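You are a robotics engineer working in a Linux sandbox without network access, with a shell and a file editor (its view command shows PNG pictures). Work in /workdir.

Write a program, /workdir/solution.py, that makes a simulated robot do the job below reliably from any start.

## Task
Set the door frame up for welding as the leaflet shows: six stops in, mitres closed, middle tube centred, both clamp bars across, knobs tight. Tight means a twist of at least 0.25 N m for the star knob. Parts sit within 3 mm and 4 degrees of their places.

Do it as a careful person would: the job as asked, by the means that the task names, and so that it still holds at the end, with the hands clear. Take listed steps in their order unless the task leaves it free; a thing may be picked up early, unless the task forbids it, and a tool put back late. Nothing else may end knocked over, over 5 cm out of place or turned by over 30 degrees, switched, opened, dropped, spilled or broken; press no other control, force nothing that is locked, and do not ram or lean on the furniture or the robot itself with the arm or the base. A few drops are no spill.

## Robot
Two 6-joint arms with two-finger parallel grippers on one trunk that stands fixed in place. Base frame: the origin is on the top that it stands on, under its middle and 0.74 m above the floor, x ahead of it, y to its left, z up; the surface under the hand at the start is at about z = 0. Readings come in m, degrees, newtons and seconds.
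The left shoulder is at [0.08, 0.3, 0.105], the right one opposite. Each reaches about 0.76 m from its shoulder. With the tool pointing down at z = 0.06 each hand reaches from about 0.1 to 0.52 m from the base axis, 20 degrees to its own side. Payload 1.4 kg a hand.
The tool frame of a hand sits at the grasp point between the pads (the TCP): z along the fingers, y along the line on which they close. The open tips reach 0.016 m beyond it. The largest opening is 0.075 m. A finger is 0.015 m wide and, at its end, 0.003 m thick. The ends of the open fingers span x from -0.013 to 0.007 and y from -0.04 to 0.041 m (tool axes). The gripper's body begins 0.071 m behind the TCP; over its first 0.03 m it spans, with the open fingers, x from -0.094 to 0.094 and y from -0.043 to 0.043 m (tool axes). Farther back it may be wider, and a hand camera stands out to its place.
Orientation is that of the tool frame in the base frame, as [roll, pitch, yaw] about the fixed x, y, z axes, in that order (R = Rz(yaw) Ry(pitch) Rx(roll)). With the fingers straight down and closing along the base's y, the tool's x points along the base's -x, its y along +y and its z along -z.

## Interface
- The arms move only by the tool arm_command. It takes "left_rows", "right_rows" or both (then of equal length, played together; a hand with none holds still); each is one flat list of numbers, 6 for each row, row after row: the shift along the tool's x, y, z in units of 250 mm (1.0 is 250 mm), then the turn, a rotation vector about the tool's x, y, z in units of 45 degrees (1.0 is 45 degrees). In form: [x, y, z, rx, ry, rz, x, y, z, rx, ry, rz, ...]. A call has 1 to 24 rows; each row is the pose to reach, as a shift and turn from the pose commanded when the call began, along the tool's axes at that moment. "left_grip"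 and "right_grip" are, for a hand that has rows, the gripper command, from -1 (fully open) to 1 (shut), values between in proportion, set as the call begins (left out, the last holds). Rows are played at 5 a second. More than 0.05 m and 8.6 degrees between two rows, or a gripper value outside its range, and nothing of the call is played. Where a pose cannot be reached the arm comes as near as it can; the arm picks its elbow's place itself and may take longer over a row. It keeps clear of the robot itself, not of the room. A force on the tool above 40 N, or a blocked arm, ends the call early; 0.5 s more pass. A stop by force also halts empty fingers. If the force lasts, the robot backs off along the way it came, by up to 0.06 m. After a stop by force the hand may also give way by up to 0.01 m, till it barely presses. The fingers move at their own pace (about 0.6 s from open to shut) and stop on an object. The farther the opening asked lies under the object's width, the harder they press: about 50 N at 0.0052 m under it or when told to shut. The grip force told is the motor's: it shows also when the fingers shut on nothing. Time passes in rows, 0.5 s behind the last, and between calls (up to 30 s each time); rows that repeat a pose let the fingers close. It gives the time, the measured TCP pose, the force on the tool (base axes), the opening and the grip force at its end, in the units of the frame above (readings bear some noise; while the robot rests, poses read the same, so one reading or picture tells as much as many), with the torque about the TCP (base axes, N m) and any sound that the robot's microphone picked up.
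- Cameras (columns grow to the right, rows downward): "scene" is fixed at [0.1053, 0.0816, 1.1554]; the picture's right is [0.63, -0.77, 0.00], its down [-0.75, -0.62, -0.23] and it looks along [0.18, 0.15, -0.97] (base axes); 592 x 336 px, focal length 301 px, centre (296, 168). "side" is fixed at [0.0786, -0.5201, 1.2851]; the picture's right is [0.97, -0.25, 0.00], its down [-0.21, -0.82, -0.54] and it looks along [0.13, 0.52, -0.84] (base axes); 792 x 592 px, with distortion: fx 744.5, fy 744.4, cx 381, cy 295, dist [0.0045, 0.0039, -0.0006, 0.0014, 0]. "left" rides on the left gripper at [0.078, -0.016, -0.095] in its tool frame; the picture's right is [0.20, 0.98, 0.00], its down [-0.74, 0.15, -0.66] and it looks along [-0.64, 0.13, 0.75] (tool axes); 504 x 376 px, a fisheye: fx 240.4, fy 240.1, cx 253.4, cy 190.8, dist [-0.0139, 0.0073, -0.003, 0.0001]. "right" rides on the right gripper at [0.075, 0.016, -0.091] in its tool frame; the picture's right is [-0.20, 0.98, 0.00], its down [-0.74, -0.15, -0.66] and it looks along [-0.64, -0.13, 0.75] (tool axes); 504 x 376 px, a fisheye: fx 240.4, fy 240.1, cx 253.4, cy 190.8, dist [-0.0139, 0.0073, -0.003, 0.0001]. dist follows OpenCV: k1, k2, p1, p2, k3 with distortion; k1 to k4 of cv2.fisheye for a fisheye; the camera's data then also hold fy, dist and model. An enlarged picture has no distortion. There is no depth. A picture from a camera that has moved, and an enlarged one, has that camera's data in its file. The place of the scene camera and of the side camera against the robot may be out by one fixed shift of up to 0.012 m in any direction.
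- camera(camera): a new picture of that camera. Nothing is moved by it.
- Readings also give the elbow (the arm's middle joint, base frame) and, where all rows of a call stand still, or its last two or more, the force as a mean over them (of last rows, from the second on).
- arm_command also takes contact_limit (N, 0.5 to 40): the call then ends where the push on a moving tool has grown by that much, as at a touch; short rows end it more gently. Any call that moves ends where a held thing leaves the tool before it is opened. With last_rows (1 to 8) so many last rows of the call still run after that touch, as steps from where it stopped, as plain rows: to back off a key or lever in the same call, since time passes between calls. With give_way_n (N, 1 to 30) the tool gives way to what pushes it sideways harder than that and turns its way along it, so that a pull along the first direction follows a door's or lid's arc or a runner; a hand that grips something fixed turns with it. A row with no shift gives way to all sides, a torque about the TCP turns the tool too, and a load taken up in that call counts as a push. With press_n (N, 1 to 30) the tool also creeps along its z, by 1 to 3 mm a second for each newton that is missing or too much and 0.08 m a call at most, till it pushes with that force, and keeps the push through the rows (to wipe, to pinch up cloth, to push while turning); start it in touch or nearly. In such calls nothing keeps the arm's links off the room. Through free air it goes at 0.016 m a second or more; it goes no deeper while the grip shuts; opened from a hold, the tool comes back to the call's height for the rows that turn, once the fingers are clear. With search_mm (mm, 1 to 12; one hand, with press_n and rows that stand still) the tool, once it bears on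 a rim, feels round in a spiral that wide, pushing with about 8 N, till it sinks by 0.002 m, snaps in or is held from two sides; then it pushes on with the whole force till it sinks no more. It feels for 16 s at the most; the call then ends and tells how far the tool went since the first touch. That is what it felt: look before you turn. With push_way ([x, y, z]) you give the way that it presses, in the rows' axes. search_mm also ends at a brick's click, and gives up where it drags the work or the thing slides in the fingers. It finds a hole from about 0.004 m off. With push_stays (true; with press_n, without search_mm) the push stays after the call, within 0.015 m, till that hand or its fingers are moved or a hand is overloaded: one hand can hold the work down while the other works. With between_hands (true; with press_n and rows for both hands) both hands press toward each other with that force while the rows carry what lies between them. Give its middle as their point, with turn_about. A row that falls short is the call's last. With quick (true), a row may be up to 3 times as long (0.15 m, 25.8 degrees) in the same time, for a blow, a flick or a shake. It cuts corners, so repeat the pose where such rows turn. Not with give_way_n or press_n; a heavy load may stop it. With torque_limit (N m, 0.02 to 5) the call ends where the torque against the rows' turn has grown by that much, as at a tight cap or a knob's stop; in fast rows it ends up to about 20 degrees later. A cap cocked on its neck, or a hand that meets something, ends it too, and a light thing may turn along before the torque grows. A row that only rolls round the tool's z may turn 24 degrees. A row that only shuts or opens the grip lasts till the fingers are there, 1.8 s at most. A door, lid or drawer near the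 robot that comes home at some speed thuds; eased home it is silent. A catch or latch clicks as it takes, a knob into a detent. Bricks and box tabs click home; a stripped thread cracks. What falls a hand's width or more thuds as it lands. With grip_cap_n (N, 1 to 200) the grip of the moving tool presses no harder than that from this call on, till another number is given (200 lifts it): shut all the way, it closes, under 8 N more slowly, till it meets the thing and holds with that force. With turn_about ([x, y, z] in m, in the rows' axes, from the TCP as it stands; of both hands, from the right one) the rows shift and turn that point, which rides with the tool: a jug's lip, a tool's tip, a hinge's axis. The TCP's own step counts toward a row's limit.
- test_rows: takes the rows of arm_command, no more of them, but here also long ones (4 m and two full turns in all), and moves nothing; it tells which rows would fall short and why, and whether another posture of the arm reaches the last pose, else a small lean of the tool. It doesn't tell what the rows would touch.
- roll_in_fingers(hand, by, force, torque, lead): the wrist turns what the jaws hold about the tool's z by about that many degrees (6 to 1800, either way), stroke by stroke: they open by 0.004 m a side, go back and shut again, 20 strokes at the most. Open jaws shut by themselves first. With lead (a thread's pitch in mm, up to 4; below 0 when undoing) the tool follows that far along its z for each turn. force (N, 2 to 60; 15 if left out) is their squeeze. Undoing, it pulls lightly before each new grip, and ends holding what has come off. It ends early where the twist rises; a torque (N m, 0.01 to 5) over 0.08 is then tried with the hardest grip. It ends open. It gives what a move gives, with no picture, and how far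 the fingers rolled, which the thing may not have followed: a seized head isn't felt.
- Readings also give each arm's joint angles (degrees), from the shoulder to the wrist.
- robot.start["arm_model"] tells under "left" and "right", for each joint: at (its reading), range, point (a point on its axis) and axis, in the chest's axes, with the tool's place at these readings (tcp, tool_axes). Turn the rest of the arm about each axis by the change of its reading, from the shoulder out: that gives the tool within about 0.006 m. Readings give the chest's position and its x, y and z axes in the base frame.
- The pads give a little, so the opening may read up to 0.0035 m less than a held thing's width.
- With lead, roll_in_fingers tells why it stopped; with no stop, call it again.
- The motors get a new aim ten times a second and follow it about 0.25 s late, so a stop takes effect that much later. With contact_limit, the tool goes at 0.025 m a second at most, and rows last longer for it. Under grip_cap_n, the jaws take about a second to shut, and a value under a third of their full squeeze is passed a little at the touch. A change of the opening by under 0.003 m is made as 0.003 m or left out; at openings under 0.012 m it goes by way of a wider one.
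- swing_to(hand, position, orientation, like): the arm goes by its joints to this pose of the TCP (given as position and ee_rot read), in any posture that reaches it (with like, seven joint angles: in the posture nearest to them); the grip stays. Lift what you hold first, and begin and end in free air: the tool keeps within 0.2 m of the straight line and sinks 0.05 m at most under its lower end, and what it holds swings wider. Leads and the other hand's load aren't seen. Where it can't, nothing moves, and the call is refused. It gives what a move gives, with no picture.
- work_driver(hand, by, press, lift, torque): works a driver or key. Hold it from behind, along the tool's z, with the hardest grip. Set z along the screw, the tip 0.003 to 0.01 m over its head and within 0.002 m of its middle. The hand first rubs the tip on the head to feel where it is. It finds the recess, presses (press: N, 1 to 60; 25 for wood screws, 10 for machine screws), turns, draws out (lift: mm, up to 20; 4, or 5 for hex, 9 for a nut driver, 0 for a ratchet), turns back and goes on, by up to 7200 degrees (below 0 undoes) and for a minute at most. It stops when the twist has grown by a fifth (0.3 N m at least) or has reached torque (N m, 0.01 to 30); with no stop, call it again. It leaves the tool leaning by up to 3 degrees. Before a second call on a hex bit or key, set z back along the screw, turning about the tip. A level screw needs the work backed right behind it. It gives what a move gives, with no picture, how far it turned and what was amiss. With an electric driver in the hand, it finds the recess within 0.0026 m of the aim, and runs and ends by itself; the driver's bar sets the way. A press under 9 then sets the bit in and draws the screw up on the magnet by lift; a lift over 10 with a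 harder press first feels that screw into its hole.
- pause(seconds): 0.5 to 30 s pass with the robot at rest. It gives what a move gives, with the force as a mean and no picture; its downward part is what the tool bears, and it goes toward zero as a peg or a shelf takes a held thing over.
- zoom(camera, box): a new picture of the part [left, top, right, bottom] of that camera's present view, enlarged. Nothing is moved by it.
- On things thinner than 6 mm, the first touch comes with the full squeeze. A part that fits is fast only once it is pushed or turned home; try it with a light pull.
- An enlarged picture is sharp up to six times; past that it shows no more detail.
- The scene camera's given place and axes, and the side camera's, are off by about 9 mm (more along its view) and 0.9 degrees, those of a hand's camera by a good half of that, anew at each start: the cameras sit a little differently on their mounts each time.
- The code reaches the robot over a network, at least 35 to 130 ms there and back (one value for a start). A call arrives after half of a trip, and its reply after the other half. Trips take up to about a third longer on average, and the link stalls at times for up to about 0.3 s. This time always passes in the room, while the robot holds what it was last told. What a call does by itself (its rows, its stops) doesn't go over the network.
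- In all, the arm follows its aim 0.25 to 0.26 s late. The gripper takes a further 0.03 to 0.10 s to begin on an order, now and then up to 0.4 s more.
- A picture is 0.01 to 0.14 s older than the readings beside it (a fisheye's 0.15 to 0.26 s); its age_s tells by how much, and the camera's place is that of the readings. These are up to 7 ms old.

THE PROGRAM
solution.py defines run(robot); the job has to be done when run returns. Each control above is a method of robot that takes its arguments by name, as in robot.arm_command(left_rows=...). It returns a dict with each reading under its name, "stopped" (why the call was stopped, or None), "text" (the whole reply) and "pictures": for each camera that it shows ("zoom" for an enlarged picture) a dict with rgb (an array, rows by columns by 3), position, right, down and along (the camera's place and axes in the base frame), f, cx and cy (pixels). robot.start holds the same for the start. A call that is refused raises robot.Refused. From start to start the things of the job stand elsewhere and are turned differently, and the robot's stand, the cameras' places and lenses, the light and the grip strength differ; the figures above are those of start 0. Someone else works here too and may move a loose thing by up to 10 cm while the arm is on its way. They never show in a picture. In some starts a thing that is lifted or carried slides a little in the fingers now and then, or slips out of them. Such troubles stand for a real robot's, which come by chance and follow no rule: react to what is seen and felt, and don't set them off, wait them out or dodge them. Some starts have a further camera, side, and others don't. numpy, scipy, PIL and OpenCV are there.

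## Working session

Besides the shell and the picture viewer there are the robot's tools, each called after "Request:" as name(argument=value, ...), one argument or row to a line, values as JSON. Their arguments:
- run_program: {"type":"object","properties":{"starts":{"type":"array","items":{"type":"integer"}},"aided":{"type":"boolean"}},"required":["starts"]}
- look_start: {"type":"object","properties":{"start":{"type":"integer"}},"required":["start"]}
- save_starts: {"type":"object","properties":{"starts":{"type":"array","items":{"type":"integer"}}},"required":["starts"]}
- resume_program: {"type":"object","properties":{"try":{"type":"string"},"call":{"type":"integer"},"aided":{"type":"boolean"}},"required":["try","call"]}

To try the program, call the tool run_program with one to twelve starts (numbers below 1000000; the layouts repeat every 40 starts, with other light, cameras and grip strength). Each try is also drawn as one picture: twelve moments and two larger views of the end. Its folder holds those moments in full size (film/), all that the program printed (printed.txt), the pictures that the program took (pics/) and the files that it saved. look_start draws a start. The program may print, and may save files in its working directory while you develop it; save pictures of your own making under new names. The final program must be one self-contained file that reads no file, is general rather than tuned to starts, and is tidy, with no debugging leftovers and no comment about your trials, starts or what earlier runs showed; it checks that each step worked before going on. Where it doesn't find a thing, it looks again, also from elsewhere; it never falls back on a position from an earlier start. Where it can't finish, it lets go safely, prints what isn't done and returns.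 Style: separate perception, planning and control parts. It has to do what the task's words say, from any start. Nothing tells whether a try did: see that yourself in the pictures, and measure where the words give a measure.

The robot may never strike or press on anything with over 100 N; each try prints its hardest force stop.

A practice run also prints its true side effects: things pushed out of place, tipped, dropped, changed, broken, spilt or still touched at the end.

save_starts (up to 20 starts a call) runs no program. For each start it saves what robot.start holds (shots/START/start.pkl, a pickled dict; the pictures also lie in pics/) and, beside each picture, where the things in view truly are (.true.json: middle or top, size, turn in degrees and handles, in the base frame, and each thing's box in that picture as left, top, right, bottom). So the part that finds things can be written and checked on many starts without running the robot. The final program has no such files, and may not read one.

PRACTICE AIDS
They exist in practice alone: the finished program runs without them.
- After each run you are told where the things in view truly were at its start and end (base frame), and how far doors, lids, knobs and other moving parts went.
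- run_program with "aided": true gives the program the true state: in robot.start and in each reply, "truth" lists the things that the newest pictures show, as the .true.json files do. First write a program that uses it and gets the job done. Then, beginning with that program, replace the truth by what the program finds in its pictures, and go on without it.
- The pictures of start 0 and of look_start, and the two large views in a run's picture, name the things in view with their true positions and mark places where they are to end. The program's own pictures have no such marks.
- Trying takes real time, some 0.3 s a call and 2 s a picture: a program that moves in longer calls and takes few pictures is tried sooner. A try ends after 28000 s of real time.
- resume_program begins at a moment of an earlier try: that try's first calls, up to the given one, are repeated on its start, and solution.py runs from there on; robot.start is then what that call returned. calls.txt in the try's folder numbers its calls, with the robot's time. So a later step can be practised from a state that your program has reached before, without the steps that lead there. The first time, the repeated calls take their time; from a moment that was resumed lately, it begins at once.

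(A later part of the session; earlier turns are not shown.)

View /workdir/tmp/a.png

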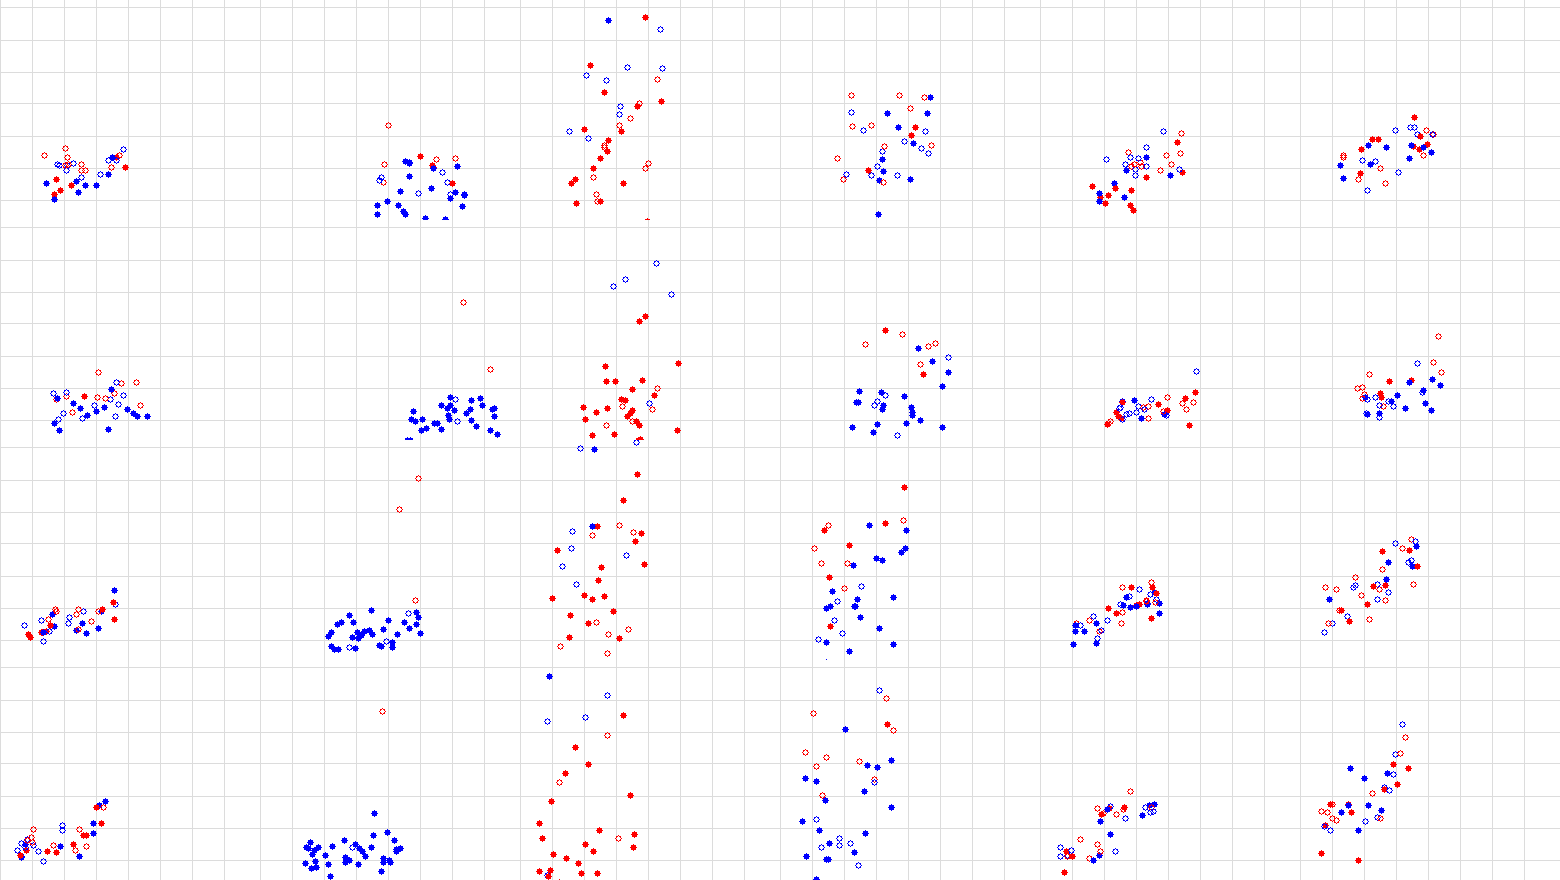

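```bash
cd /workdir && ls && wc -l src/*.py && cat b.sh r.sh && cat src/00_head.py src/05_shape.py src/10_things.py
```

```text
__pycache__
b.sh
dev
pics
r.sh
runs
shots
solution.py
src
start0
tmp
   97 src/00_head.py
  114 src/05_shape.py
  130 src/10_things.py
  129 src/20_kin.py
   67 src/25_world.py
  100 src/30_view.py
  123 src/31_fit.py
  102 src/32_plate.py
  169 src/34_survey.py
  209 src/40_plan.py
  204 src/50_control.py
  269 src/60_job.py
 1713 total
#!/bin/sh
cat src/*.py dev/debug.py "$@" > solution.py && python3 -m py_compile solution.py && wc -l solution.py
#!/bin/sh
# r.sh RUNDIR CALL [script with def _body(job, extra)]
python3 - "$@" > tmp/resume.py <<'PY'
import sys,base64
print('_BLOB = %r' % base64.b64encode(open('%s/ck_%s.pkl' % (sys.argv[1], sys.argv[2]), 'rb').read()))
print(open(sys.argv[3]).read() if len(sys.argv) > 3 else 'def _body(job, extra): job.work()')
print('def _resume(robot): _body(*_restore(robot, _BLOB, %s))' % sys.argv[2])
PY
./b.sh tmp/resume.py
"""Sets a door frame up on a welding plate: stops, frame tubes, middle tube, clamp bars, knobs.

Lengths are in metres, joint angles in degrees, poses are 4 x 4 matrices in the base frame.
The parts of this file: geometry, models of the things and of the robot, perception,
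planning, control, and the job that puts them to use.
"""
import functools
import itertools

import cv2
import numpy as np
from scipy.ndimage import gaussian_filter1d, grey_dilation
from scipy.spatial import ConvexHull
from scipy.spatial.transform import Rotation

MM = 0.001
X, Y, Z = np.eye(3)


class Trouble(Exception):
    """A step did not work; the job looks again and tries anew."""


# ======================================================================================
# Geometry
# ======================================================================================

def pose(position=(0, 0, 0), rotation=np.eye(3)):
    """Pose, or stack of poses, from positions and rotation matrices."""
    position = np.asarray(position, float)
    out = np.zeros(np.broadcast_shapes(position.shape[:-1], rotation.shape[:-2]) + (4, 4))
    out[..., :3, :3], out[..., :3, 3], out[..., 3, 3] = rotation, position, 1
    return out


def turn(axis, degrees):
    """Pose, or stack of poses, that turns about a unit axis through the origin."""
    angle = np.radians(np.asarray(degrees, float))[..., None, None]
    cross = np.cross(np.eye(3), axis)
    return pose(rotation=np.eye(3) + np.sin(angle) * cross + (1 - np.cos(angle)) * cross @ cross)


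def inverse(T):
    back = np.swapaxes(T[..., :3, :3], -1, -2)
    return pose(-(back @ T[..., :3, 3:])[..., 0], back)


def apply(T, points):
    """Points (n x 3) carried by a pose, or by each of a stack of poses."""
    return points @ np.swapaxes(T[..., :3, :3], -1, -2) + T[..., None, :3, 3]


def small_move(step):
    """Pose from a shift and a rotation vector in radians."""
    return pose(step[:3], cv2.Rodrigues(np.array(step[3:6], float))[0])


def as_step(T):
    """Shift and rotation vector of a pose, or of a stack of poses."""
    return np.concatenate([T[..., :3, 3], Rotation.from_matrix(T[..., :3, :3]).as_rotvec()], -1)


def raised(T, height):
    return pose(np.multiply.outer(height, Z)) @ T


def norm(vectors):
    return np.linalg.norm(vectors, axis=-1)


def unit(vectors):
    return vectors / (norm(vectors)[..., None] + 1e-12)


def heading(vector):
    return np.degrees(np.arctan2(vector[..., 1], vector[..., 0]))


def angle_between(a, b):
    return np.degrees(np.arccos(np.clip((unit(a) * unit(b)).sum(-1), -1, 1)))


def ring(radius, count=32):
    angle = np.arange(count) * 2 * np.pi / count
    return radius * np.stack([np.cos(angle), np.sin(angle)], 1)


def at_height(outline, z):
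    outline = np.asarray(outline, float)
    return np.concatenate([outline, np.full(outline.shape[:-1] + (1,), z)], -1)


def lattice(*ranges):
    """All combinations of the given values, one to a row."""
    return np.stack(np.meshgrid(*ranges, indexing='ij'), -1).reshape(-1, len(ranges)).astype(float)


def oblong(x_from, x_to, y_from, y_to):
    return np.array([[x_from, y_from], [x_to, y_from], [x_to, y_to], [x_from, y_to]], float)


class Solid:
    """The convex hull of some points."""

    def __init__(self, points):
        hull = ConvexHull(points.reshape(-1, 3))
        self.corners, self.triangles = hull.points[hull.vertices], hull.points[hull.simplices]
        self.low, self.high = hull.min_bound, hull.max_bound
        box = np.c_[np.r_[-np.eye(3), np.eye(3)], np.r_[self.low, -self.high]]
        self.planes = np.unique(np.r_[hull.equations, box].round(6), axis=0)

    def distance(self, points):
        """How far points lie outside, at least; negative inside."""
        return (points @ self.planes[:, :3].T + self.planes[:, 3]).max(-1)

    def hides(self, eye, points):
        """Whether the sight lines to the points cut through more than the skin."""
        ways = unit(eye - points)
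        outside = points @ self.planes[:, :3].T + self.planes[:, 3]
        slope = ways @ self.planes[:, :3].T + 1e-9
        enter = np.where(slope < 0, -outside / slope, 0).max(1)
        leave = np.where(slope > 0, -outside / slope, 1e3).min(1)
        return np.minimum(leave, norm(eye - points)) - np.maximum(enter, 0) > 2.5 * MM


def loft(*levels):
    """Outlines (anticlockwise; clockwise for a hole), each with its height, in millimetres."""
    return np.array([at_height(outline, z) for outline, z in levels]) * MM


def edge_marks(rings):
    """Marks along the edges of a loft: for each its place, its direction and the two faces' normals."""
    following = np.roll(rings, -1, 1)
    sides = unit(np.cross(following[:-1] - rings[1:], following[1:] - rings[:-1]))
    caps = unit(np.cross(rings, following).sum(1))[[0, -1]]
    caps *= np.sign(caps @ (rings[-1] - rings[0]).mean(0))[:, None] * [[-1], [1]]
    faces = np.concatenate([[0 * sides[0] + caps[0]], sides, [0 * sides[0] + caps[1]]])
    level_edges = np.stack([rings, following, faces[:-1], faces[1:]], 2)
    upright_edges = np.stack([rings[:-1], rings[1:], np.roll(sides, 1, 1), sides], 2)
    marks = []
    for start, end, one, other in np.concatenate([level_edges, upright_edges]).reshape(-1, 4, 3):
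        count = max(int(1.6 * (norm(end - start) / (2 * MM)) ** 0.7), 1)
        marks += [[start + (end - start) * (i + 0.5) / count, unit(end - start), one, other] for i in range(count)]
    return np.array(marks)


class Shape:
    """A rigid thing made of lofts, with holes that only show as edges."""

    def __init__(self, *lofts, holes=()):
        self.solids, self.lofts = [Solid(rings) for rings in lofts], [*lofts, *holes]
        self.corners = np.concatenate([solid.corners for solid in self.solids])
        self.reach = norm(self.corners).max()

    def marks(self):
        return np.concatenate([edge_marks(rings) for rings in self.lofts])

    def skin(self):
        """Points all over the surface, about 6 mm apart."""
        points = [self.corners]
        for triangle in np.concatenate([solid.triangles for solid in self.solids]):
            count = int(norm(triangle - np.roll(triangle, 1, 0)).max() / (4 * MM)) + 1
            shares = lattice(range(count + 1), range(count + 1)) / count
            shares = shares[shares.sum(1) <= 1]
            points.append(triangle[0] + shares @ (triangle[1:] - triangle[0]))
        points = np.concatenate(points)
        return np.r_[self.corners, points[np.unique((points / (6 * MM)).round(), axis=0, return_index=True)[1]]]

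    def edges_seen_from(self, eye):
        """The marks on outlines and on sharp creases that face an eye."""
        facing = (self.marks[:, 2:] * unit(eye - self.marks[:, :1])).sum(-1)
        outline = facing.prod(1) < 0
        crease = (facing > 0.15).all(1) & (angle_between(self.marks[:, 2], self.marks[:, 3]) > 35)
        return self.marks[outline | crease, :2]


class Body:
    """A shape at a pose."""

    def __init__(self, shape, at):
        self.shape, self.pose = shape, at

    @property
    def position(self):
        return self.pose[:3, 3]

    @property
    def corners(self):
        return apply(self.pose, self.shape.corners)

    def may_hide(self, eye, other):
        line = other.position - eye
        closest = eye + line * np.clip((self.position - eye) @ line / (line @ line), 0, 1)
        return norm(closest - self.position) < self.shape.reach + other.shape.reach

    def hides(self, eye, points):
        local = apply(inverse(self.pose), np.r_[[eye], points])
        return np.any([solid.hides(local[0], local[1:]) for solid in self.shape.solids], 0)

    def distance(self, points, limit):
        """How far points lie outside, up to a limit."""
        local = apply(inverse(self.pose), points)
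        out = np.full(len(points), limit)
        for solid in self.shape.solids:
            near = ((local > solid.low - limit) & (local < solid.high + limit)).all(1)
            out[near] = np.minimum(out[near], solid.distance(local[near]))
        return out


# ======================================================================================
# Models of the things
# ======================================================================================

def block(x_from, x_to, y_from, y_to, z_from, z_to):
    outline = oblong(x_from, x_to, y_from, y_to)
    return loft((outline, z_from), (outline, z_to))


def lathe(*profile, at=(0, 0), count=32):
    """A round loft from radii, each with its height."""
    return loft(*((ring(radius, count) + at, z) for radius, z in profile))


def bore(*profile, at=(0, 0)):
    return lathe(*profile, at=at, count=16)[:, ::-1]


def tube(length, mitre, rounding=2, wall=1):
    """A square tube with rounded corners along x; its long side faces +y."""
    def ends(section):
        half = length / 2 - mitre * (10 - section[:, 0]) / 20
        return np.array([np.c_[-half, section], np.c_[half, section]]) * MM

    arcs = np.roll(ring(rounding, 8), 4, 0)
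    inner = 10 - rounding
    outside = [corner + arcs[(2 * i + j) % 8] for i, corner in enumerate(oblong(-inner, inner, -inner, inner)) for j in range(3)]
    return Shape(ends(np.array(outside)), holes=[ends(oblong(wall - 10, 10 - wall, wall - 10, 10 - wall)[::-1])])


def star_knob():
    star = ring(1, 48) * (17.8 + 2.2 * np.cos(np.arange(48) * np.pi / 4))[:, None]
    return Shape(lathe((9, -14.5), (9, 1.5)), loft((star, 1.5), (star, 13.2), (0.93 * star, 14.5)))


# The plate's frame lies in the middle of its top: x from row 1 to row 4, y from column F to A.
PLATE_TOP = 0.024
HOLE_NAMES = [column + row for column in 'ABCDEF' for row in '1234']
HOLES = at_height(lattice(2.5 - np.arange(6), np.arange(4) - 1.5)[:, ::-1] * 0.05, 0)
STUDS, STUD_TOP = np.array([[0, 0.05, 0], [0, -0.05, 0]]), 0.0445
PLATE = Shape(block(-105, 105, -155, 155, -17, 0), block(-100, 100, -169, 169, -24, -17),
              holes=[bore((8.1, -17), (8.1, -1), (9.1, 0), at=hole[:2] / MM) for hole in HOLES])
STUD = Shape(lathe((3.8, 0), (3.8, 43.5), (3, STUD_TOP / MM), count=16))
RACK_TOP = 0.023
RACK_HOLES = at_height(lattice([-0.024, 0.024], [-0.045, 0, 0.045]), 0)
RACK = Shape(block(-42, 42, -64, 64, -19, 0), block(-42, 42, -76, 76, -23, -19),
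             holes=[bore((8.5, -15), (8.5, 0), at=hole[:2] / MM) for hole in RACK_HOLES])
# The leaflet's frame lies in the middle of its board's lower edge, x pointing under the board.
LEAFLET = Shape(loft((oblong(0, 140, -210, 210), 0), (oblong(132, 140, -210, 210), 265)),
                loft((oblong(100, 193, -150, 150), 0), (oblong(100, 140, -150, 150), 230)))
WALL = Shape(block(0, 20, -1000, 1000, 0, 125))

STOP_SHAPE = Shape(lathe((6.5, -20.5), (8, -19), (8, -5.5)), lathe((12, -5.5), (12, 18), (9.5, 20.5)))
BAR_SHAPE = Shape(block(-60, 60, -12, 12, -6, 6), holes=[bore((5.75, -6), (4.75, -5), (4.75, 5), (5.75, 6))])


TOOL_DOWN = turn(Y, 180)


def spins(count):
    return turn(Z, np.arange(count) * 360 / count)


def resting(shape, tilt):
    """The pose of a shape that rests on the level 0 with a given tilt."""
    return raised(tilt, -apply(tilt, shape.corners)[:, 2].min())


class Kind:
    """What is known of one kind of loose part. Its frame lies in its middle, z up as it is used.

    patch   length and width of its coloured patch seen from above
    rests   the ways it can lie, each with the turns to try when it is looked for; the usual way first
    twins   turns that leave its look the same
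    grasps  poses of the tool in its frame, with the jaws' width and the cost of each
    stages  its way into its seat: shifts along its y, each with a height
    slack   how closely it has to keep to that way below the first stage
    leeway  how far its ends may lie from their places
    stroke  how far the tool has to be able to turn it in its seat
    """
    PAD = 8 * MM    # from the TCP on to the middle of the pads' ends

    def __init__(self, name, shape, colour, patch, rests, twins, sides, leans, backs, stages, slack, leeway,
                 alongs=(0,), height=0, stroke=0):
        self.name, self.shape, self.colour, self.patch = name, shape, colour, np.array(patch) * MM
        self.rests = [(resting(shape, tilt), np.array(turns)) for tilt, turns in rests]
        self.twins, self.stroke = spins(twins), stroke
        self.stages, self.slack, self.leeway = np.insert(stages, 0, 0, 1) * MM, slack * MM, leeway * MM
        side, lean, back, along = lattice(range(len(sides)), leans, backs, alongs).T
        yaw, width = np.array(sides, float)[side.astype(int)].T
        self.grasps = (pose(np.c_[along, 0 * along, height + 0 * along] * MM) @ turn(Z, yaw) @ TOOL_DOWN
                       @ turn(Y, lean) @ pose(-np.outer(self.PAD + back * MM, Z)))
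        self.widths = width * MM
        self.costs = (along / 30) ** 2 + 0.1 * (back - min(backs)) + 0.1 * (width - width.min())


UPRIGHT, ALL_ROUND = np.eye(4), range(0, 360, 30)
BOTH_WAYS, LEANS = ((0, 20), (180, 20)), (-30, -20, -10, 0, 10, 20, 30, 38, 45)
MITRED_RESTS = ((UPRIGHT, (0, 180)), (turn(X, -90), (0,)), (turn(X, 90), (0,)))
STOP = Kind('stop', STOP_SHAPE, 'brass', (24, 24),
            ((UPRIGHT, (0,)), (turn(Y, 90), ALL_ROUND), (turn(Y, 180), (0,))),
            24, ((0, 24),), range(-180, 180, 5), (0, 3), ((0, 17), (0, -4)), 4, 2, height=6.5)
LONG_TUBE = Kind('long tube', tube(224, 20), 'steel', (204, 20), MITRED_RESTS,
                 1, BOTH_WAYS, LEANS, (1, 5), ((-3, 29), (-2, 8), (-2, 0)), 0.6, 0.9, (-40, -20, 0, 20, 40))
SHORT_TUBE = Kind('short tube', tube(124, 20), 'steel', (104, 20), MITRED_RESTS,
                  1, BOTH_WAYS, LEANS, (1, 5), ((0.5, 29), (1.2, 22), (1.2, 15), (1, 8), (0, 0)), 0.6, 1.3, (-24, -12, 0, 12, 24))
MIDDLE_TUBE = Kind('middle tube', tube(84, 0), 'steel', (84, 20), ((UPRIGHT, (0,)),),
                   2, BOTH_WAYS[:1], LEANS, (1, 5), ((0, 23), (0, 15), (0, 0)), 0.9, 1.5, (-20, -10, 0, 10, 20))
BAR = Kind('clamp bar', BAR_SHAPE, 'red', (120, 24), ((UPRIGHT, (0,)), (turn(X, 90), (0,))),
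           2, ((0, 24),), LEANS, (4.5, 7.5), ((0, 27), (0, 15), (0, 0)), 3, 2.2, (-45, -30, -15, 0, 15, 30, 45))
KNOB = Kind('star knob', star_knob(), 'dark', (34, 34),
            ((UPRIGHT, (0, 20, 40)), (turn(Y, 61) @ turn(Z, 30), ALL_ROUND), (turn(Y, 180), (0, 20, 40))),
            6, ((0, 36), (30, 40)), range(-180, 180, 10), (0, 3), ((0, 15), (0, 4)), 4, 3, height=8, stroke=120)


def seat(x, y, z, yaw=0):
    return pose(np.array([x, y, z]) * MM) @ turn(Z, yaw)


# The leaflet's steps in their order: each kind with its seats in the plate's frame.
STEPS = (
    (STOP, {name: pose(HOLES[HOLE_NAMES.index(name)] + 5.5 * MM * Z) for name in ('B1', 'E1', 'F2', 'A3', 'B4', 'E4')}),
    (LONG_TUBE, {'row 4': seat(53, 0, 10, -90), 'row 1': seat(-53, 0, 10, 90)}),
    (SHORT_TUBE, {'column A': seat(0, 101.7, 10), 'column F': seat(0, -101.7, 10, 180)}),
    (MIDDLE_TUBE, {'the middle': seat(0, 0, 10)}),
    (BAR, {'the left stud': seat(0, 50, 26), 'the right stud': seat(0, -50, 26)}),
    (KNOB, {'the left stud': seat(0, 50, 46.5), 'the right stud': seat(0, -50, 46.5)}),
)
```

```bash
cd /workdir && cat src/20_kin.py src/25_world.py
```

```text
# ======================================================================================
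# Model of the robot
# ======================================================================================

HANDS = {'left': -1, 'right': 1}            # the arms are mirror images
SHOULDER_OUT, SHOULDER_UP = 0.02, 0.105
UPPER_ARM, FOREARM, WRIST = 0.26403, 0.25224, 0.074
ELBOW_BEND = 13.762
WRIST_TO_TCP = np.array([0.044, 0, 0.1663])
JOINT_MIN = np.array([-148, -88, 2, -88, 2, -118.0])
JOINT_MAX = np.array([173, 118, 175, 88, 178, 118.0])
PARKED = np.array([-135, 10, 78, 80, 90, 0.0])
FULL_OPENING = 0.075
# In millimetres: a height along the tool's z, the finger's back edge in x and its thickness there.
FINGER_PROFILE = ((-66, -98, 30), (-55, -98, 27), (-42, -66, 21), (-13, -33, 8), (16, -7, 3))
FINGER_FRONT = 7


def arm_foot(hand):
    return np.array([0.06, -0.3 * HANDS[hand], 0])


def arm_points(hand, q):
    """Shoulder, elbow, wrist and wrist roll joint for joint angles q."""
    azimuth = np.radians(HANDS[hand] * q[..., 0])
    out = np.stack([np.cos(azimuth), np.sin(azimuth), 0 * azimuth], -1)
    points = [arm_foot(hand) + SHOULDER_OUT * out + SHOULDER_UP * Z]
    pitches = np.radians(np.cumsum(q[..., 1:4], -1) - [0, ELBOW_BEND, 0])
    for i, length in enumerate((UPPER_ARM, FOREARM, WRIST)):
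        pitch = pitches[..., i, None]
        points.append(points[-1] + length * (np.sin(pitch) * out + np.cos(pitch) * Z))
    return points


def tool_pose(hand, q):
    side = HANDS[hand]
    axes = (turn(Z, side * q[..., 0]) @ turn(Y, q[..., 1:4].sum(-1))
            @ turn(X, side * (q[..., 4] - 90)) @ turn(Z, side * q[..., 5]))
    return pose(arm_points(hand, q)[-1]) @ axes @ pose(WRIST_TO_TCP)


def joint_angles(hand, T):
    """Joint angles with the elbow up for tool poses T; not a number where out of reach."""
    side = HANDS[hand]
    wrist = T[..., :3, 3] - T[..., :3, :3] @ WRIST_TO_TCP - arm_foot(hand) - SHOULDER_UP * Z
    azimuth = heading(wrist)
    M = turn(Z, -azimuth) @ T
    pitch = np.arctan2(M[..., 0, 2], M[..., 2, 2]) % (2 * np.pi)
    out = norm(wrist[..., :2]) - SHOULDER_OUT - WRIST * np.sin(pitch)
    up = wrist[..., 2] - WRIST * np.cos(pitch)
    cosine = (out ** 2 + up ** 2 - UPPER_ARM ** 2 - FOREARM ** 2) / (2 * UPPER_ARM * FOREARM)
    bend = np.arccos(np.where(abs(cosine) < 1, cosine, np.nan))
    shoulder = np.degrees(np.arctan2(out, up) - np.arctan2(FOREARM * np.sin(bend), UPPER_ARM + FOREARM * cosine))
    elbow = np.degrees(bend) + ELBOW_BEND
    sideways = np.degrees(np.arcsin(np.clip(M[..., 1, 2], -1, 1)))
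    roll = np.degrees(np.arctan2(M[..., 1, 0], M[..., 1, 1]))
    return np.stack([side * azimuth, shoulder, elbow, np.degrees(pitch) - shoulder - elbow,
                     90 - side * sideways, side * roll], -1)


def joint_room(q):
    """Degrees left to the nearest joint limit or to the stretched elbow; negative if out of reach."""
    low = np.maximum(JOINT_MIN, [-180, -30, ELBOW_BEND + 14, -180, 0, -180])
    return np.nan_to_num(np.minimum(q - low, JOINT_MAX - q).min(-1), nan=-99)


@functools.lru_cache(maxsize=64)
def finger_shape(opening):
    """The fingers at an opening in whole millimetres, in the tool frame."""
    half = opening / 2
    finger = loft(*((oblong(back, FINGER_FRONT, half, half + thickness), z) for z, back, thickness in FINGER_PROFILE))
    return Shape(*(one[i:i + 2] for one in (finger, finger * [1, -1, 1]) for i in range(len(finger) - 1)))


@functools.lru_cache(maxsize=64)
def hand_shape(hand, opening):
    """The fingers, the gripper's body and the camera."""
    rail, side = opening / 2 + 30, 16 * HANDS[hand]
    return Shape(*finger_shape(opening).lofts, block(-98, 7, -rail, rail, -71, -65), block(-95, 5, -47, 47, -92, -71),
                 lathe((31, -200), (31, -92), at=(-44, 0), count=12), block(0, 72, -12, 12, -128, -104),
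                 block(68, 104, side - 18, side + 18, -127, -91))


def trunk_shape(hand, q):
    lofts = [block(-36, 36, -100, 100, 0, 6), lathe((45, 0), (50, 150), count=12)]
    if q is not None:
        joints = np.array(arm_points(hand, np.array(q))) - arm_foot(hand)
        ball = lathe((35, -45), (52, 0), (35, 45), count=8)
        lofts += [np.concatenate([one + ball, other + ball]) for one, other in zip(joints, joints[1:])]
    return Shape(*lofts)


class ArmModel:
    """Where an arm and its camera truly are at given joint readings."""

    def __init__(self, hand, mount):
        self.hand = hand
        self.zero = np.zeros(6)         # true minus read joint angles
        self.foot = np.eye(4)           # how far the arm as a whole is out
        self.mount = mount              # the camera in the tool frame
        self.fix = np.eye(4)            # a correction from sight that holds for nearby postures

    def tool(self, q):
        return self.fix @ self.foot @ tool_pose(self.hand, q + self.zero)

    def solve(self, tool):
        return joint_angles(self.hand, inverse(self.fix @ self.foot) @ tool) - self.zero

    def links(self, q):
        """Points along the middle of the arm from the elbow on."""
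        _, elbow, wrist, roll = arm_points(self.hand, q + self.zero)
        line = np.concatenate([np.linspace(elbow, wrist, 7, axis=-2), np.linspace(wrist, roll, 3, axis=-2)], -2)
        return apply(self.foot, line)

    def jacobian(self, q, point):
        """Shift (m) and turn (degrees) of a point that rides with the tool, per degree of each joint."""
        moved = self.tool(q + 0.01 * np.eye(6)) @ inverse(self.tool(q))
        shift = apply(moved, point[None])[:, 0] - point
        return np.concatenate([shift, np.degrees(as_step(moved)[:, 3:])], 1).T / 0.01

    def trunk(self, q=None):
        """The arm's base, and with joint angles its links, as a body."""
        return Body(trunk_shape(self.hand, None if q is None else tuple(q)), self.foot @ pose(arm_foot(self.hand)))


POLE = Body(Shape(lathe((52, 0), (52, 40), count=12), lathe((35, 40), (35, 600), count=12)), np.eye(4))


# ======================================================================================
# Model of the workplace
# ======================================================================================

class Part(Body):
    """A loose part; seat names its place on the plate once it is there."""

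    def __init__(self, kind, at):
        super().__init__(kind.shape, at)
        self.kind, self.seat = kind, None
        self.tries = 0              # how often it has been set down in a seat


def misfit(kind, at, seat):
    """How far the worse end of a part lies from its place in a seat, in the best of its twin poses."""
    ends = np.outer([-1, 1], X) * (kind.patch[0] - kind.patch[1]) / 2 + 5 * MM * Z
    return norm(apply(at @ kind.twins, ends) - apply(seat, ends)).max(1).min()


class World:
    """What has been found on the table so far."""

    def __init__(self, plate):
        self.plate = Body(PLATE, plate)
        self.rack, self.leaflet, self.wall = None, None, None
        self.table = plate[:2, 3] + oblong(-0.25, 0.25, -0.45, 0.45)    # an outline
        self.parts = []

    @property
    def studs(self):
        return [Body(STUD, self.plate.pose @ pose(at)) for at in STUDS]

    def bodies(self, without=None):
        known = [self.plate, *self.studs, self.rack, self.leaflet, self.wall, POLE, *self.parts]
        return [body for body in known if body is not None and body is not without]

    def of_kind(self, kind):
        return [part for part in self.parts if part.kind is kind]

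    def open_seats(self, kind):
        taken = [part.seat for part in self.of_kind(kind)]
        return {name: at for name, at in dict(STEPS)[kind].items() if name not in taken}

    def seat_pose(self, kind, name):
        return self.plate.pose @ dict(STEPS)[kind][name]

    def level_under(self, point):
        """Height of the table, the plate or the rack at a point."""
        tops = [body.position[2] for body in (self.plate, self.rack)
                if body is not None and body.distance(at_height([point[:2]], body.position[2] - MM), MM)[0] < 0]
        return max(tops, default=0.0)

    def room_on_table(self, point):
        return cv2.pointPolygonTest(self.table.astype(np.float32), (float(point[0]), float(point[1])), True)


def clearance(points, bodies, limit=0.02):
    """How far points lie from the nearest body, up to a limit."""
    flat = points.reshape(-1, 3)
    low, high, out = flat.min(0) - limit, flat.max(0) + limit, np.full(len(flat), limit)
    for body in bodies:
        corners = body.corners
        if (corners.max(0) > low).all() and (corners.min(0) < high).all():
            out = np.minimum(out, body.distance(flat, limit))
    return out.reshape(points.shape[:-1])
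```

```bash
cd /workdir && cat src/30_view.py src/31_fit.py src/32_plate.py
```

```text
# ======================================================================================
# Perception
# ======================================================================================

class View:
    """A picture with its camera. The pose's x is the picture's right, y its down, z its view."""

    def __init__(self, picture, camera=None):
        self.picture, self.rgb = picture, picture['rgb']
        axes = np.stack([picture['right'], picture['down'], picture['along']], 1)
        self.given = pose(picture['position'], Rotation.from_matrix(axes).as_matrix())
        self.camera = self.given if camera is None else camera
        self.focal = np.array([picture['f'], picture.get('fy', picture['f'])])
        self.centre = np.array([picture['cx'], picture['cy']]) - 0.5
        self.size = np.array(self.rgb.shape[1::-1])
        self.fisheye = picture['dist'] if picture.get('model') == 'fisheye' else None

    @property
    def eye(self):
        return self.camera[:3, 3]

    def tones(self):
        """Brightness and two colour differences, against the picture's usual brightness."""
        rgb = cv2.GaussianBlur(self.rgb.astype(np.float32), (0, 0), 0.8) / (np.median(self.rgb) + 10)
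        return (rgb @ np.array([[1, 3, 2], [1, -3, 2], [1, 0, -4]]) / 3).astype(np.float32)

    def _bend(self, angle):
        return np.polyval(np.r_[self.fisheye[::-1], 1], angle ** 2)

    def pixels(self, points):
        local = (points - self.eye) @ self.camera[:3, :3]
        if self.fisheye is None:
            flat = local[..., :2] / np.maximum(local[..., 2:], 1e-3)
        else:
            angle = np.arctan2(norm(local[..., :2]), local[..., 2])
            flat = unit(local[..., :2]) * (angle * self._bend(angle))[..., None]
        return self.centre + self.focal * flat

    def rays(self, pixels):
        flat = (np.asarray(pixels, float) - self.centre) / self.focal
        if self.fisheye is None:
            return unit(at_height(flat, 1)) @ self.camera[:3, :3].T
        angle = norm(flat)
        for _ in range(3):
            angle = norm(flat) / self._bend(angle)
        local = np.concatenate([unit(flat) * np.sin(angle)[..., None], np.cos(angle)[..., None]], -1)
        return local @ self.camera[:3, :3].T

    def on_level(self, pixels, z):
        """Where the pixels' rays meet the level z."""
        rays = self.rays(pixels)
        return self.eye + rays * ((z - self.eye[2]) / np.minimum(rays[..., 2:], -1e-3))

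    def shows(self, pixels, border=2):
        return ((pixels >= border) & (pixels <= self.size - 1 - border)).all(-1)

    def pixel_size(self, points):
        return norm(points - self.eye) / self.focal[0]


def sample(image, pixels):
    """Image values at pixels (rows x columns x 2)."""
    pixels = pixels.astype(np.float32)
    return cv2.remap(image, pixels[..., 0], pixels[..., 1], cv2.INTER_LINEAR, borderMode=cv2.BORDER_REPLICATE)


def robust_solve(misses, spread, scale, rounds):
    """Gauss-Newton fit of unknowns with given spreads that plays down misses over scale.

    The function misses sets the unknowns as it goes. Returns its last result.
    """
    spread = np.asarray(spread, float)
    x, left = np.zeros(len(spread)), misses(0 * spread)
    for index in range(rounds):
        if index < 4:
            J = np.stack([misses(x + step) - left for step in np.diag(spread * 1e-3)], 1) * 1e3
        weight = 1 / (1 + (left / (scale * (20 if index == 0 else 1))) ** 2)
        x = x - spread * np.linalg.solve(J.T @ (J * weight[:, None]) + np.eye(len(x)), J.T @ (weight * left) + x / spread)
        left = misses(x)
    return left


def stitch(whole, tiles, scale):
    """One large picture from enlarged tiles of a camera's picture, evened out in brightness."""
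    size = np.array(whole['rgb'].shape[1::-1]) * scale
    big = dict(whole, f=whole['f'] * scale, cx=whole['cx'] * scale, cy=whole['cy'] * scale)
    coarse = cv2.resize(whole['rgb'], tuple(size))
    big['rgb'] = coarse.copy()
    for tile in tiles:
        ratio = big['f'] / tile['f']
        move = np.array([[ratio, 0, big['cx'] - 0.5 - ratio * (tile['cx'] - 0.5)],
                         [0, ratio, big['cy'] - 0.5 - ratio * (tile['cy'] - 0.5)]])
        placed = cv2.warpAffine(tile['rgb'], move, tuple(size), borderMode=cv2.BORDER_REPLICATE)
        covered = cv2.warpAffine(np.ones(tile['rgb'].shape[:2], np.uint8), move, tuple(size), flags=cv2.INTER_NEAREST) > 0
        gain = coarse[covered].mean(0) / placed[covered].mean(0)
        big['rgb'][covered] = np.minimum(placed[covered] * gain, 255)
    return big


# ---- fitting shapes to edges

def visible_marks(body, view, others):
    """Places and directions of the body's edge marks that a view should show."""
    marks = body.shape.edges_seen_from(apply(inverse(body.pose), view.eye[None])[0])
    points, ways = apply(body.pose, marks[:, 0]), marks[:, 1] @ body.pose[:3, :3].T
    keep = view.shows(view.pixels(points), 4)
    for other in [body, *others]:
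        if keep.any() and other.may_hide(view.eye, body):
            keep[keep] = ~other.hides(view.eye, points[keep])
    return points[keep], ways[keep]


def unhidden(body, views, others):
    """The share of a body's edges in the views that other bodies leave free."""
    free, whole = (sum(len(visible_marks(body, view, some)[0]) for view in views) for some in (others, ()))
    return free / max(whole, 1)


def edges_across(view, points, ways, reach):
    """Looks for edges on lines across marks. Returns the lines' directions, and offsets and strengths along them."""
    pixels = view.pixels(points)
    along = unit(view.pixels(points + 0.1 * MM * ways) - pixels)
    across = along[:, ::-1] * [1, -1]
    offsets = np.arange(-reach - 1.0, reach + 2)
    lines = pixels[:, None] + offsets[:, None] * across[:, None]
    left, middle, right = (sample(view.tones, lines + side * along[:, None]) for side in (-1.5, 0, 1.5))
    slope = norm(np.gradient(left + middle + right, axis=1)) / 3
    before, here, after = slope[:, :-2], slope[:, 1:-1], slope[:, 2:]
    clean = np.maximum(here - norm(right - left)[:, 1:-1] / 3, 0)
    strength = clean ** 2 / (clean ** 2 + 0.025 ** 2) * (here > before) * (here >= after) * view.shows(lines[:, 1:-1])
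    exact = offsets[1:-1] + np.clip(0.5 * (before - after) / np.minimum(before + after - 2 * here, -1e-9), -0.5, 0.5)
    return across, exact, strength


def fit_body(body, views, spread, others=(), axes=np.eye(3), searches=1):
    """Moves a body until its edges lie on those in the views.

    spread holds how far it may be out (m and degrees) along and about the given axes. Without
    searches it only snaps to edges near by. Returns the pose and the share of marks that found an edge.
    """
    spread = np.r_[spread[:3], np.radians(spread[3:])]
    frame = pose(body.position, axes)
    start = inverse(frame) @ body.pose

    def placed(x):
        return frame @ small_move(x * spread) @ start

    def measure(x, wide=False):
        """Edges on lines across the marks, and how the marks shift along these lines with the unknowns."""
        moved = Body(body.shape, placed(x))
        seen = [(view, *visible_marks(moved, view, others)) for view in views]
        seen = [entry for entry in seen if len(entry[1])]
        if sum(len(points) for _, points, _ in seen) < 12:
            raise Trouble('too little shows')
        nudged = np.array([placed(x + step) for step in 0.01 * np.eye(6)]) @ inverse(moved.pose)
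        shifts = np.concatenate([view.pixels(apply(nudged, points)) - view.pixels(points) for view, points, _ in seen], 1) / 0.01
        swing = np.median(np.sqrt((shifts ** 2).sum((0, 2)) / 2))
        reach = int(np.clip(3.5 * swing, 8, 120)) if wide else 8
        across, offsets, strength = map(np.concatenate, zip(*(edges_across(*entry, reach) for entry in seen)))
        J = (shifts * across).sum(-1).T
        return J, worth_of_marks(J), offsets, strength, swing

    def refined(x):
        for blurs in ((3, 2, 1.5), (1.5, 1.2, 1, 1)):
            x, share = snap(x, blurs, *measure(x)[:4])
        return x, share

    try:
        guesses = [np.zeros(6)]
        if searches:
            guesses = best_guesses(searches, *measure(guesses[0], wide=True))
        x, share = max(map(refined, guesses), key=lambda fit: fit[1] - 0.004 * fit[0] @ fit[0])
    except Trouble:
        return body.pose, 0.0
    return placed(x), share


def worth_of_marks(J):
    """Weights that let the few marks at a long thing's ends count against the many along its sides."""
    worth = np.ones(len(J))
    for _ in range(2):
        leverage = (J @ np.linalg.inv(J.T @ (J * worth[:, None]) + 30 * np.eye(6)) * J).sum(1)
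        worth = np.clip(leverage / (leverage.mean() + 1e-12), 0.25, 4)
    return worth / worth.mean()


def best_guesses(searches, J, worth, offsets, strength, swing):
    """Random searches, narrowing in, for unlike moves that lay many marks on edges."""
    rng, reach = np.random.default_rng(0), offsets.shape[1] // 2
    few = np.searchsorted(np.cumsum(worth), (np.arange(250) + 0.5) * worth.sum() / 250)
    J, strength, found = J[few], strength[few], []
    scatters = (1.3, 0.45, 0.15, 0.05)
    nearness = []
    for scatter in scatters:
        blur = max(0.22 * scatter * swing, 1.2)
        steps = np.arange(-int(2 * blur), int(2 * blur) + 1)
        nearness.append(grey_dilation(strength, structure=-(steps[None] / (2 * blur)) ** 2))
    for _ in range(searches):
        guesses = np.zeros((1, 6))
        for count, scatter, near in zip((4000, 1500, 1000, 600), scatters, nearness):
            guesses = np.r_[guesses, guesses[rng.integers(len(guesses), size=count)] + scatter * rng.normal(size=(count, 6))]
            places = np.clip((guesses @ J.T).round().astype(int) + reach, 0, 2 * reach)
            score = near[np.arange(len(J)), places].mean(1) - 0.004 * (guesses ** 2).sum(1)
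            for earlier in found:
                score -= 0.3 * (abs((guesses - earlier) @ J.T).mean(1) < 2)
            guesses = guesses[np.argsort(-score)[:count // 60]]
        found.append(guesses[0])
    return found


def snap(x, blurs, J, worth, offsets, strength):
    """Pulls each mark to the edges near it, by least squares. Returns the unknowns and the share of marks on an edge."""
    step = np.zeros(6)
    for blur in np.repeat(blurs, 3):
        pull = strength * np.exp(-0.5 * ((offsets - (J @ step)[:, None]) / blur) ** 2)
        total = pull.sum(1)
        weight = worth * total / (total + 0.3) / (blur ** 2 * 4)
        aim = (pull * offsets).sum(1) / (total + 1e-9)
        step = np.linalg.solve(J.T @ (J * weight[:, None]) + np.eye(6), J.T @ (weight * aim) - x)
    return x + step, (worth * (strength * (abs(offsets - (J @ step)[:, None]) < 1.5)).max(1)).mean()


# ---- the plate and the rack

def dark_spots(view, z):
    """Pixels at the middles of dark round spots that have the size of a plate hole on the level z."""
    light = cv2.GaussianBlur(view.rgb.max(2).astype(np.float32), (0, 0), 0.8)
    span = int(0.03 * view.focal[0] / max(view.eye[2] - z, 0.1)) | 1
    around = cv2.morphologyEx(light, cv2.MORPH_CLOSE, np.ones((span, span), np.uint8))
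    outlines, _ = cv2.findContours((light < 0.55 * around).astype(np.uint8), cv2.RETR_LIST, cv2.CHAIN_APPROX_NONE)
    spots = []
    for outline in (o[:, 0] for o in outlines if len(o) >= 10):
        points = view.on_level(outline, z)
        middle = (points.min(0) + points.max(0)) / 2
        radius = norm(points - middle)
        if 4.5 * MM < radius.mean() < 11 * MM and radius.std() < 0.17 * radius.mean() and view.shows(outline).all():
            spots.append(view.pixels(middle))
    return np.array(spots).reshape(-1, 2)


def nearest(points, holes):
    distance = norm(points[:, None, :2] - holes[:, :2])
    return distance.argmin(1), distance.min(1)


def find_holes(points, holes):
    """The pose at which most of a pattern of holes falls on the points, or None. Its x points away from the robot."""
    gaps, best, found = points[:, None] - points, 0.6 * len(holes), None
    for i, j in np.argwhere(abs(norm(gaps) - norm(holes[1] - holes[0])) < 2.5 * MM)[:60]:
        for quarter in (0, 90):
            yaw = (heading(gaps[i, j]) + quarter + 90) % 180 - 90
            for place in pose(points[i]) @ turn(Z, yaw) @ pose(-holes):
                score = np.maximum(1 - (nearest(apply(place, holes), points)[1] / (9 * MM)) ** 4, 0).sum()
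                if score > best:
                    best, found = score, place
    return found


def find_drilled(view, shape, holes, level, others=()):
    """The plate or the rack, found by its holes and fitted by its edges; None if it does not show."""
    points = view.on_level(dark_spots(view, level), level)
    place = find_holes(points[clearance(points - MM * Z, others) > 0] if len(points) else points, holes)
    if place is None:
        return None
    place, share = fit_body(Body(shape, place), [view], [3 * MM, 3 * MM, 0, 0, 0, 1.5], others)
    return Body(shape, place) if share > 0.35 else None


def align_on_plate(views, world, shift, swing, others=(), searches=0):
    """Corrects the views' common camera by the plate's edges. Returns the correction and the share of edges found."""
    place, share = fit_body(world.plate, views, [shift] * 3 + [swing] * 3,
                            [*world.bodies(world.plate), *others], searches=searches)
    fix = world.plate.pose @ inverse(place)
    for view in views:
        view.camera = fix @ view.camera
    return fix, share


def match_holes(view, plate):
    """Turns and shifts a hand camera that may be several degrees out until the holes it sees fit the plate."""
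    spots, start, holes = dark_spots(view, PLATE_TOP), view.camera, apply(plate, HOLES)
    points = view.on_level(spots, PLATE_TOP)
    near = nearest(points, holes)[1] < 0.04
    spots, points = spots[near], points[near]
    best, found = 7, None
    for seed in np.argsort(norm(points - view.eye))[:3]:
        for hole in holes[norm(holes - points[seed]) < 0.055]:
            camera = view.camera = pose(hole - points[seed]) @ start
            for reach, tolerance in ((0.08, 0.016), (0.13, 0.012), (0.5, 0.008), (0.5, 0.004)):
                seen = view.on_level(spots, PLATE_TOP)
                index, distance = nearest(seen, holes)
                good = (distance < tolerance) & (norm(seen - hole) < reach)

                def misses(x):
                    view.camera = camera @ small_move(x)
                    return (view.pixels(holes[index[good]]) - spots[good]).ravel()

                robust_solve(misses, [0.01] * 3 + [0.06] * 3, 3, rounds=3)
                camera = view.camera
            score = good.sum() - 20 * norm(camera[:3, 3] - start[:3, 3])
            if score > best:
                best, found = score, camera
    view.camera = start if found is None else found
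    return found is not None


def calibrate(model, sightings, rest):
    """Fits an arm's joint zeros, its foot and its camera's mount to where its camera was seen to be.

    A sighting holds joint angles and the camera's pose. The TCP is taken to be nearly
    as read at the joint angles rest. Returns the usual miss, in spreads.
    """
    q, cameras = map(np.array, zip(*sightings))
    mount = model.mount

    def misses(x):
        model.zero, model.foot, model.mount = x[:6], pose(x[6:9]), mount @ small_move(x[9:])
        errors = as_step(inverse(model.tool(q) @ model.mount) @ cameras) / np.repeat([0.8 * MM, np.radians(0.2)], 3)
        return np.r_[errors.ravel(), (model.tool(rest) - tool_pose(model.hand, rest))[:3, 3] / 0.015]

    spread = [1, 0.7, 0.8, 2.5, 2, 2] + [0.015] * 3 + [3.5 * MM] * 3 + [np.radians(0.4)] * 3
    return np.median(abs(robust_solve(misses, spread, 2.5, rounds=12)))
```

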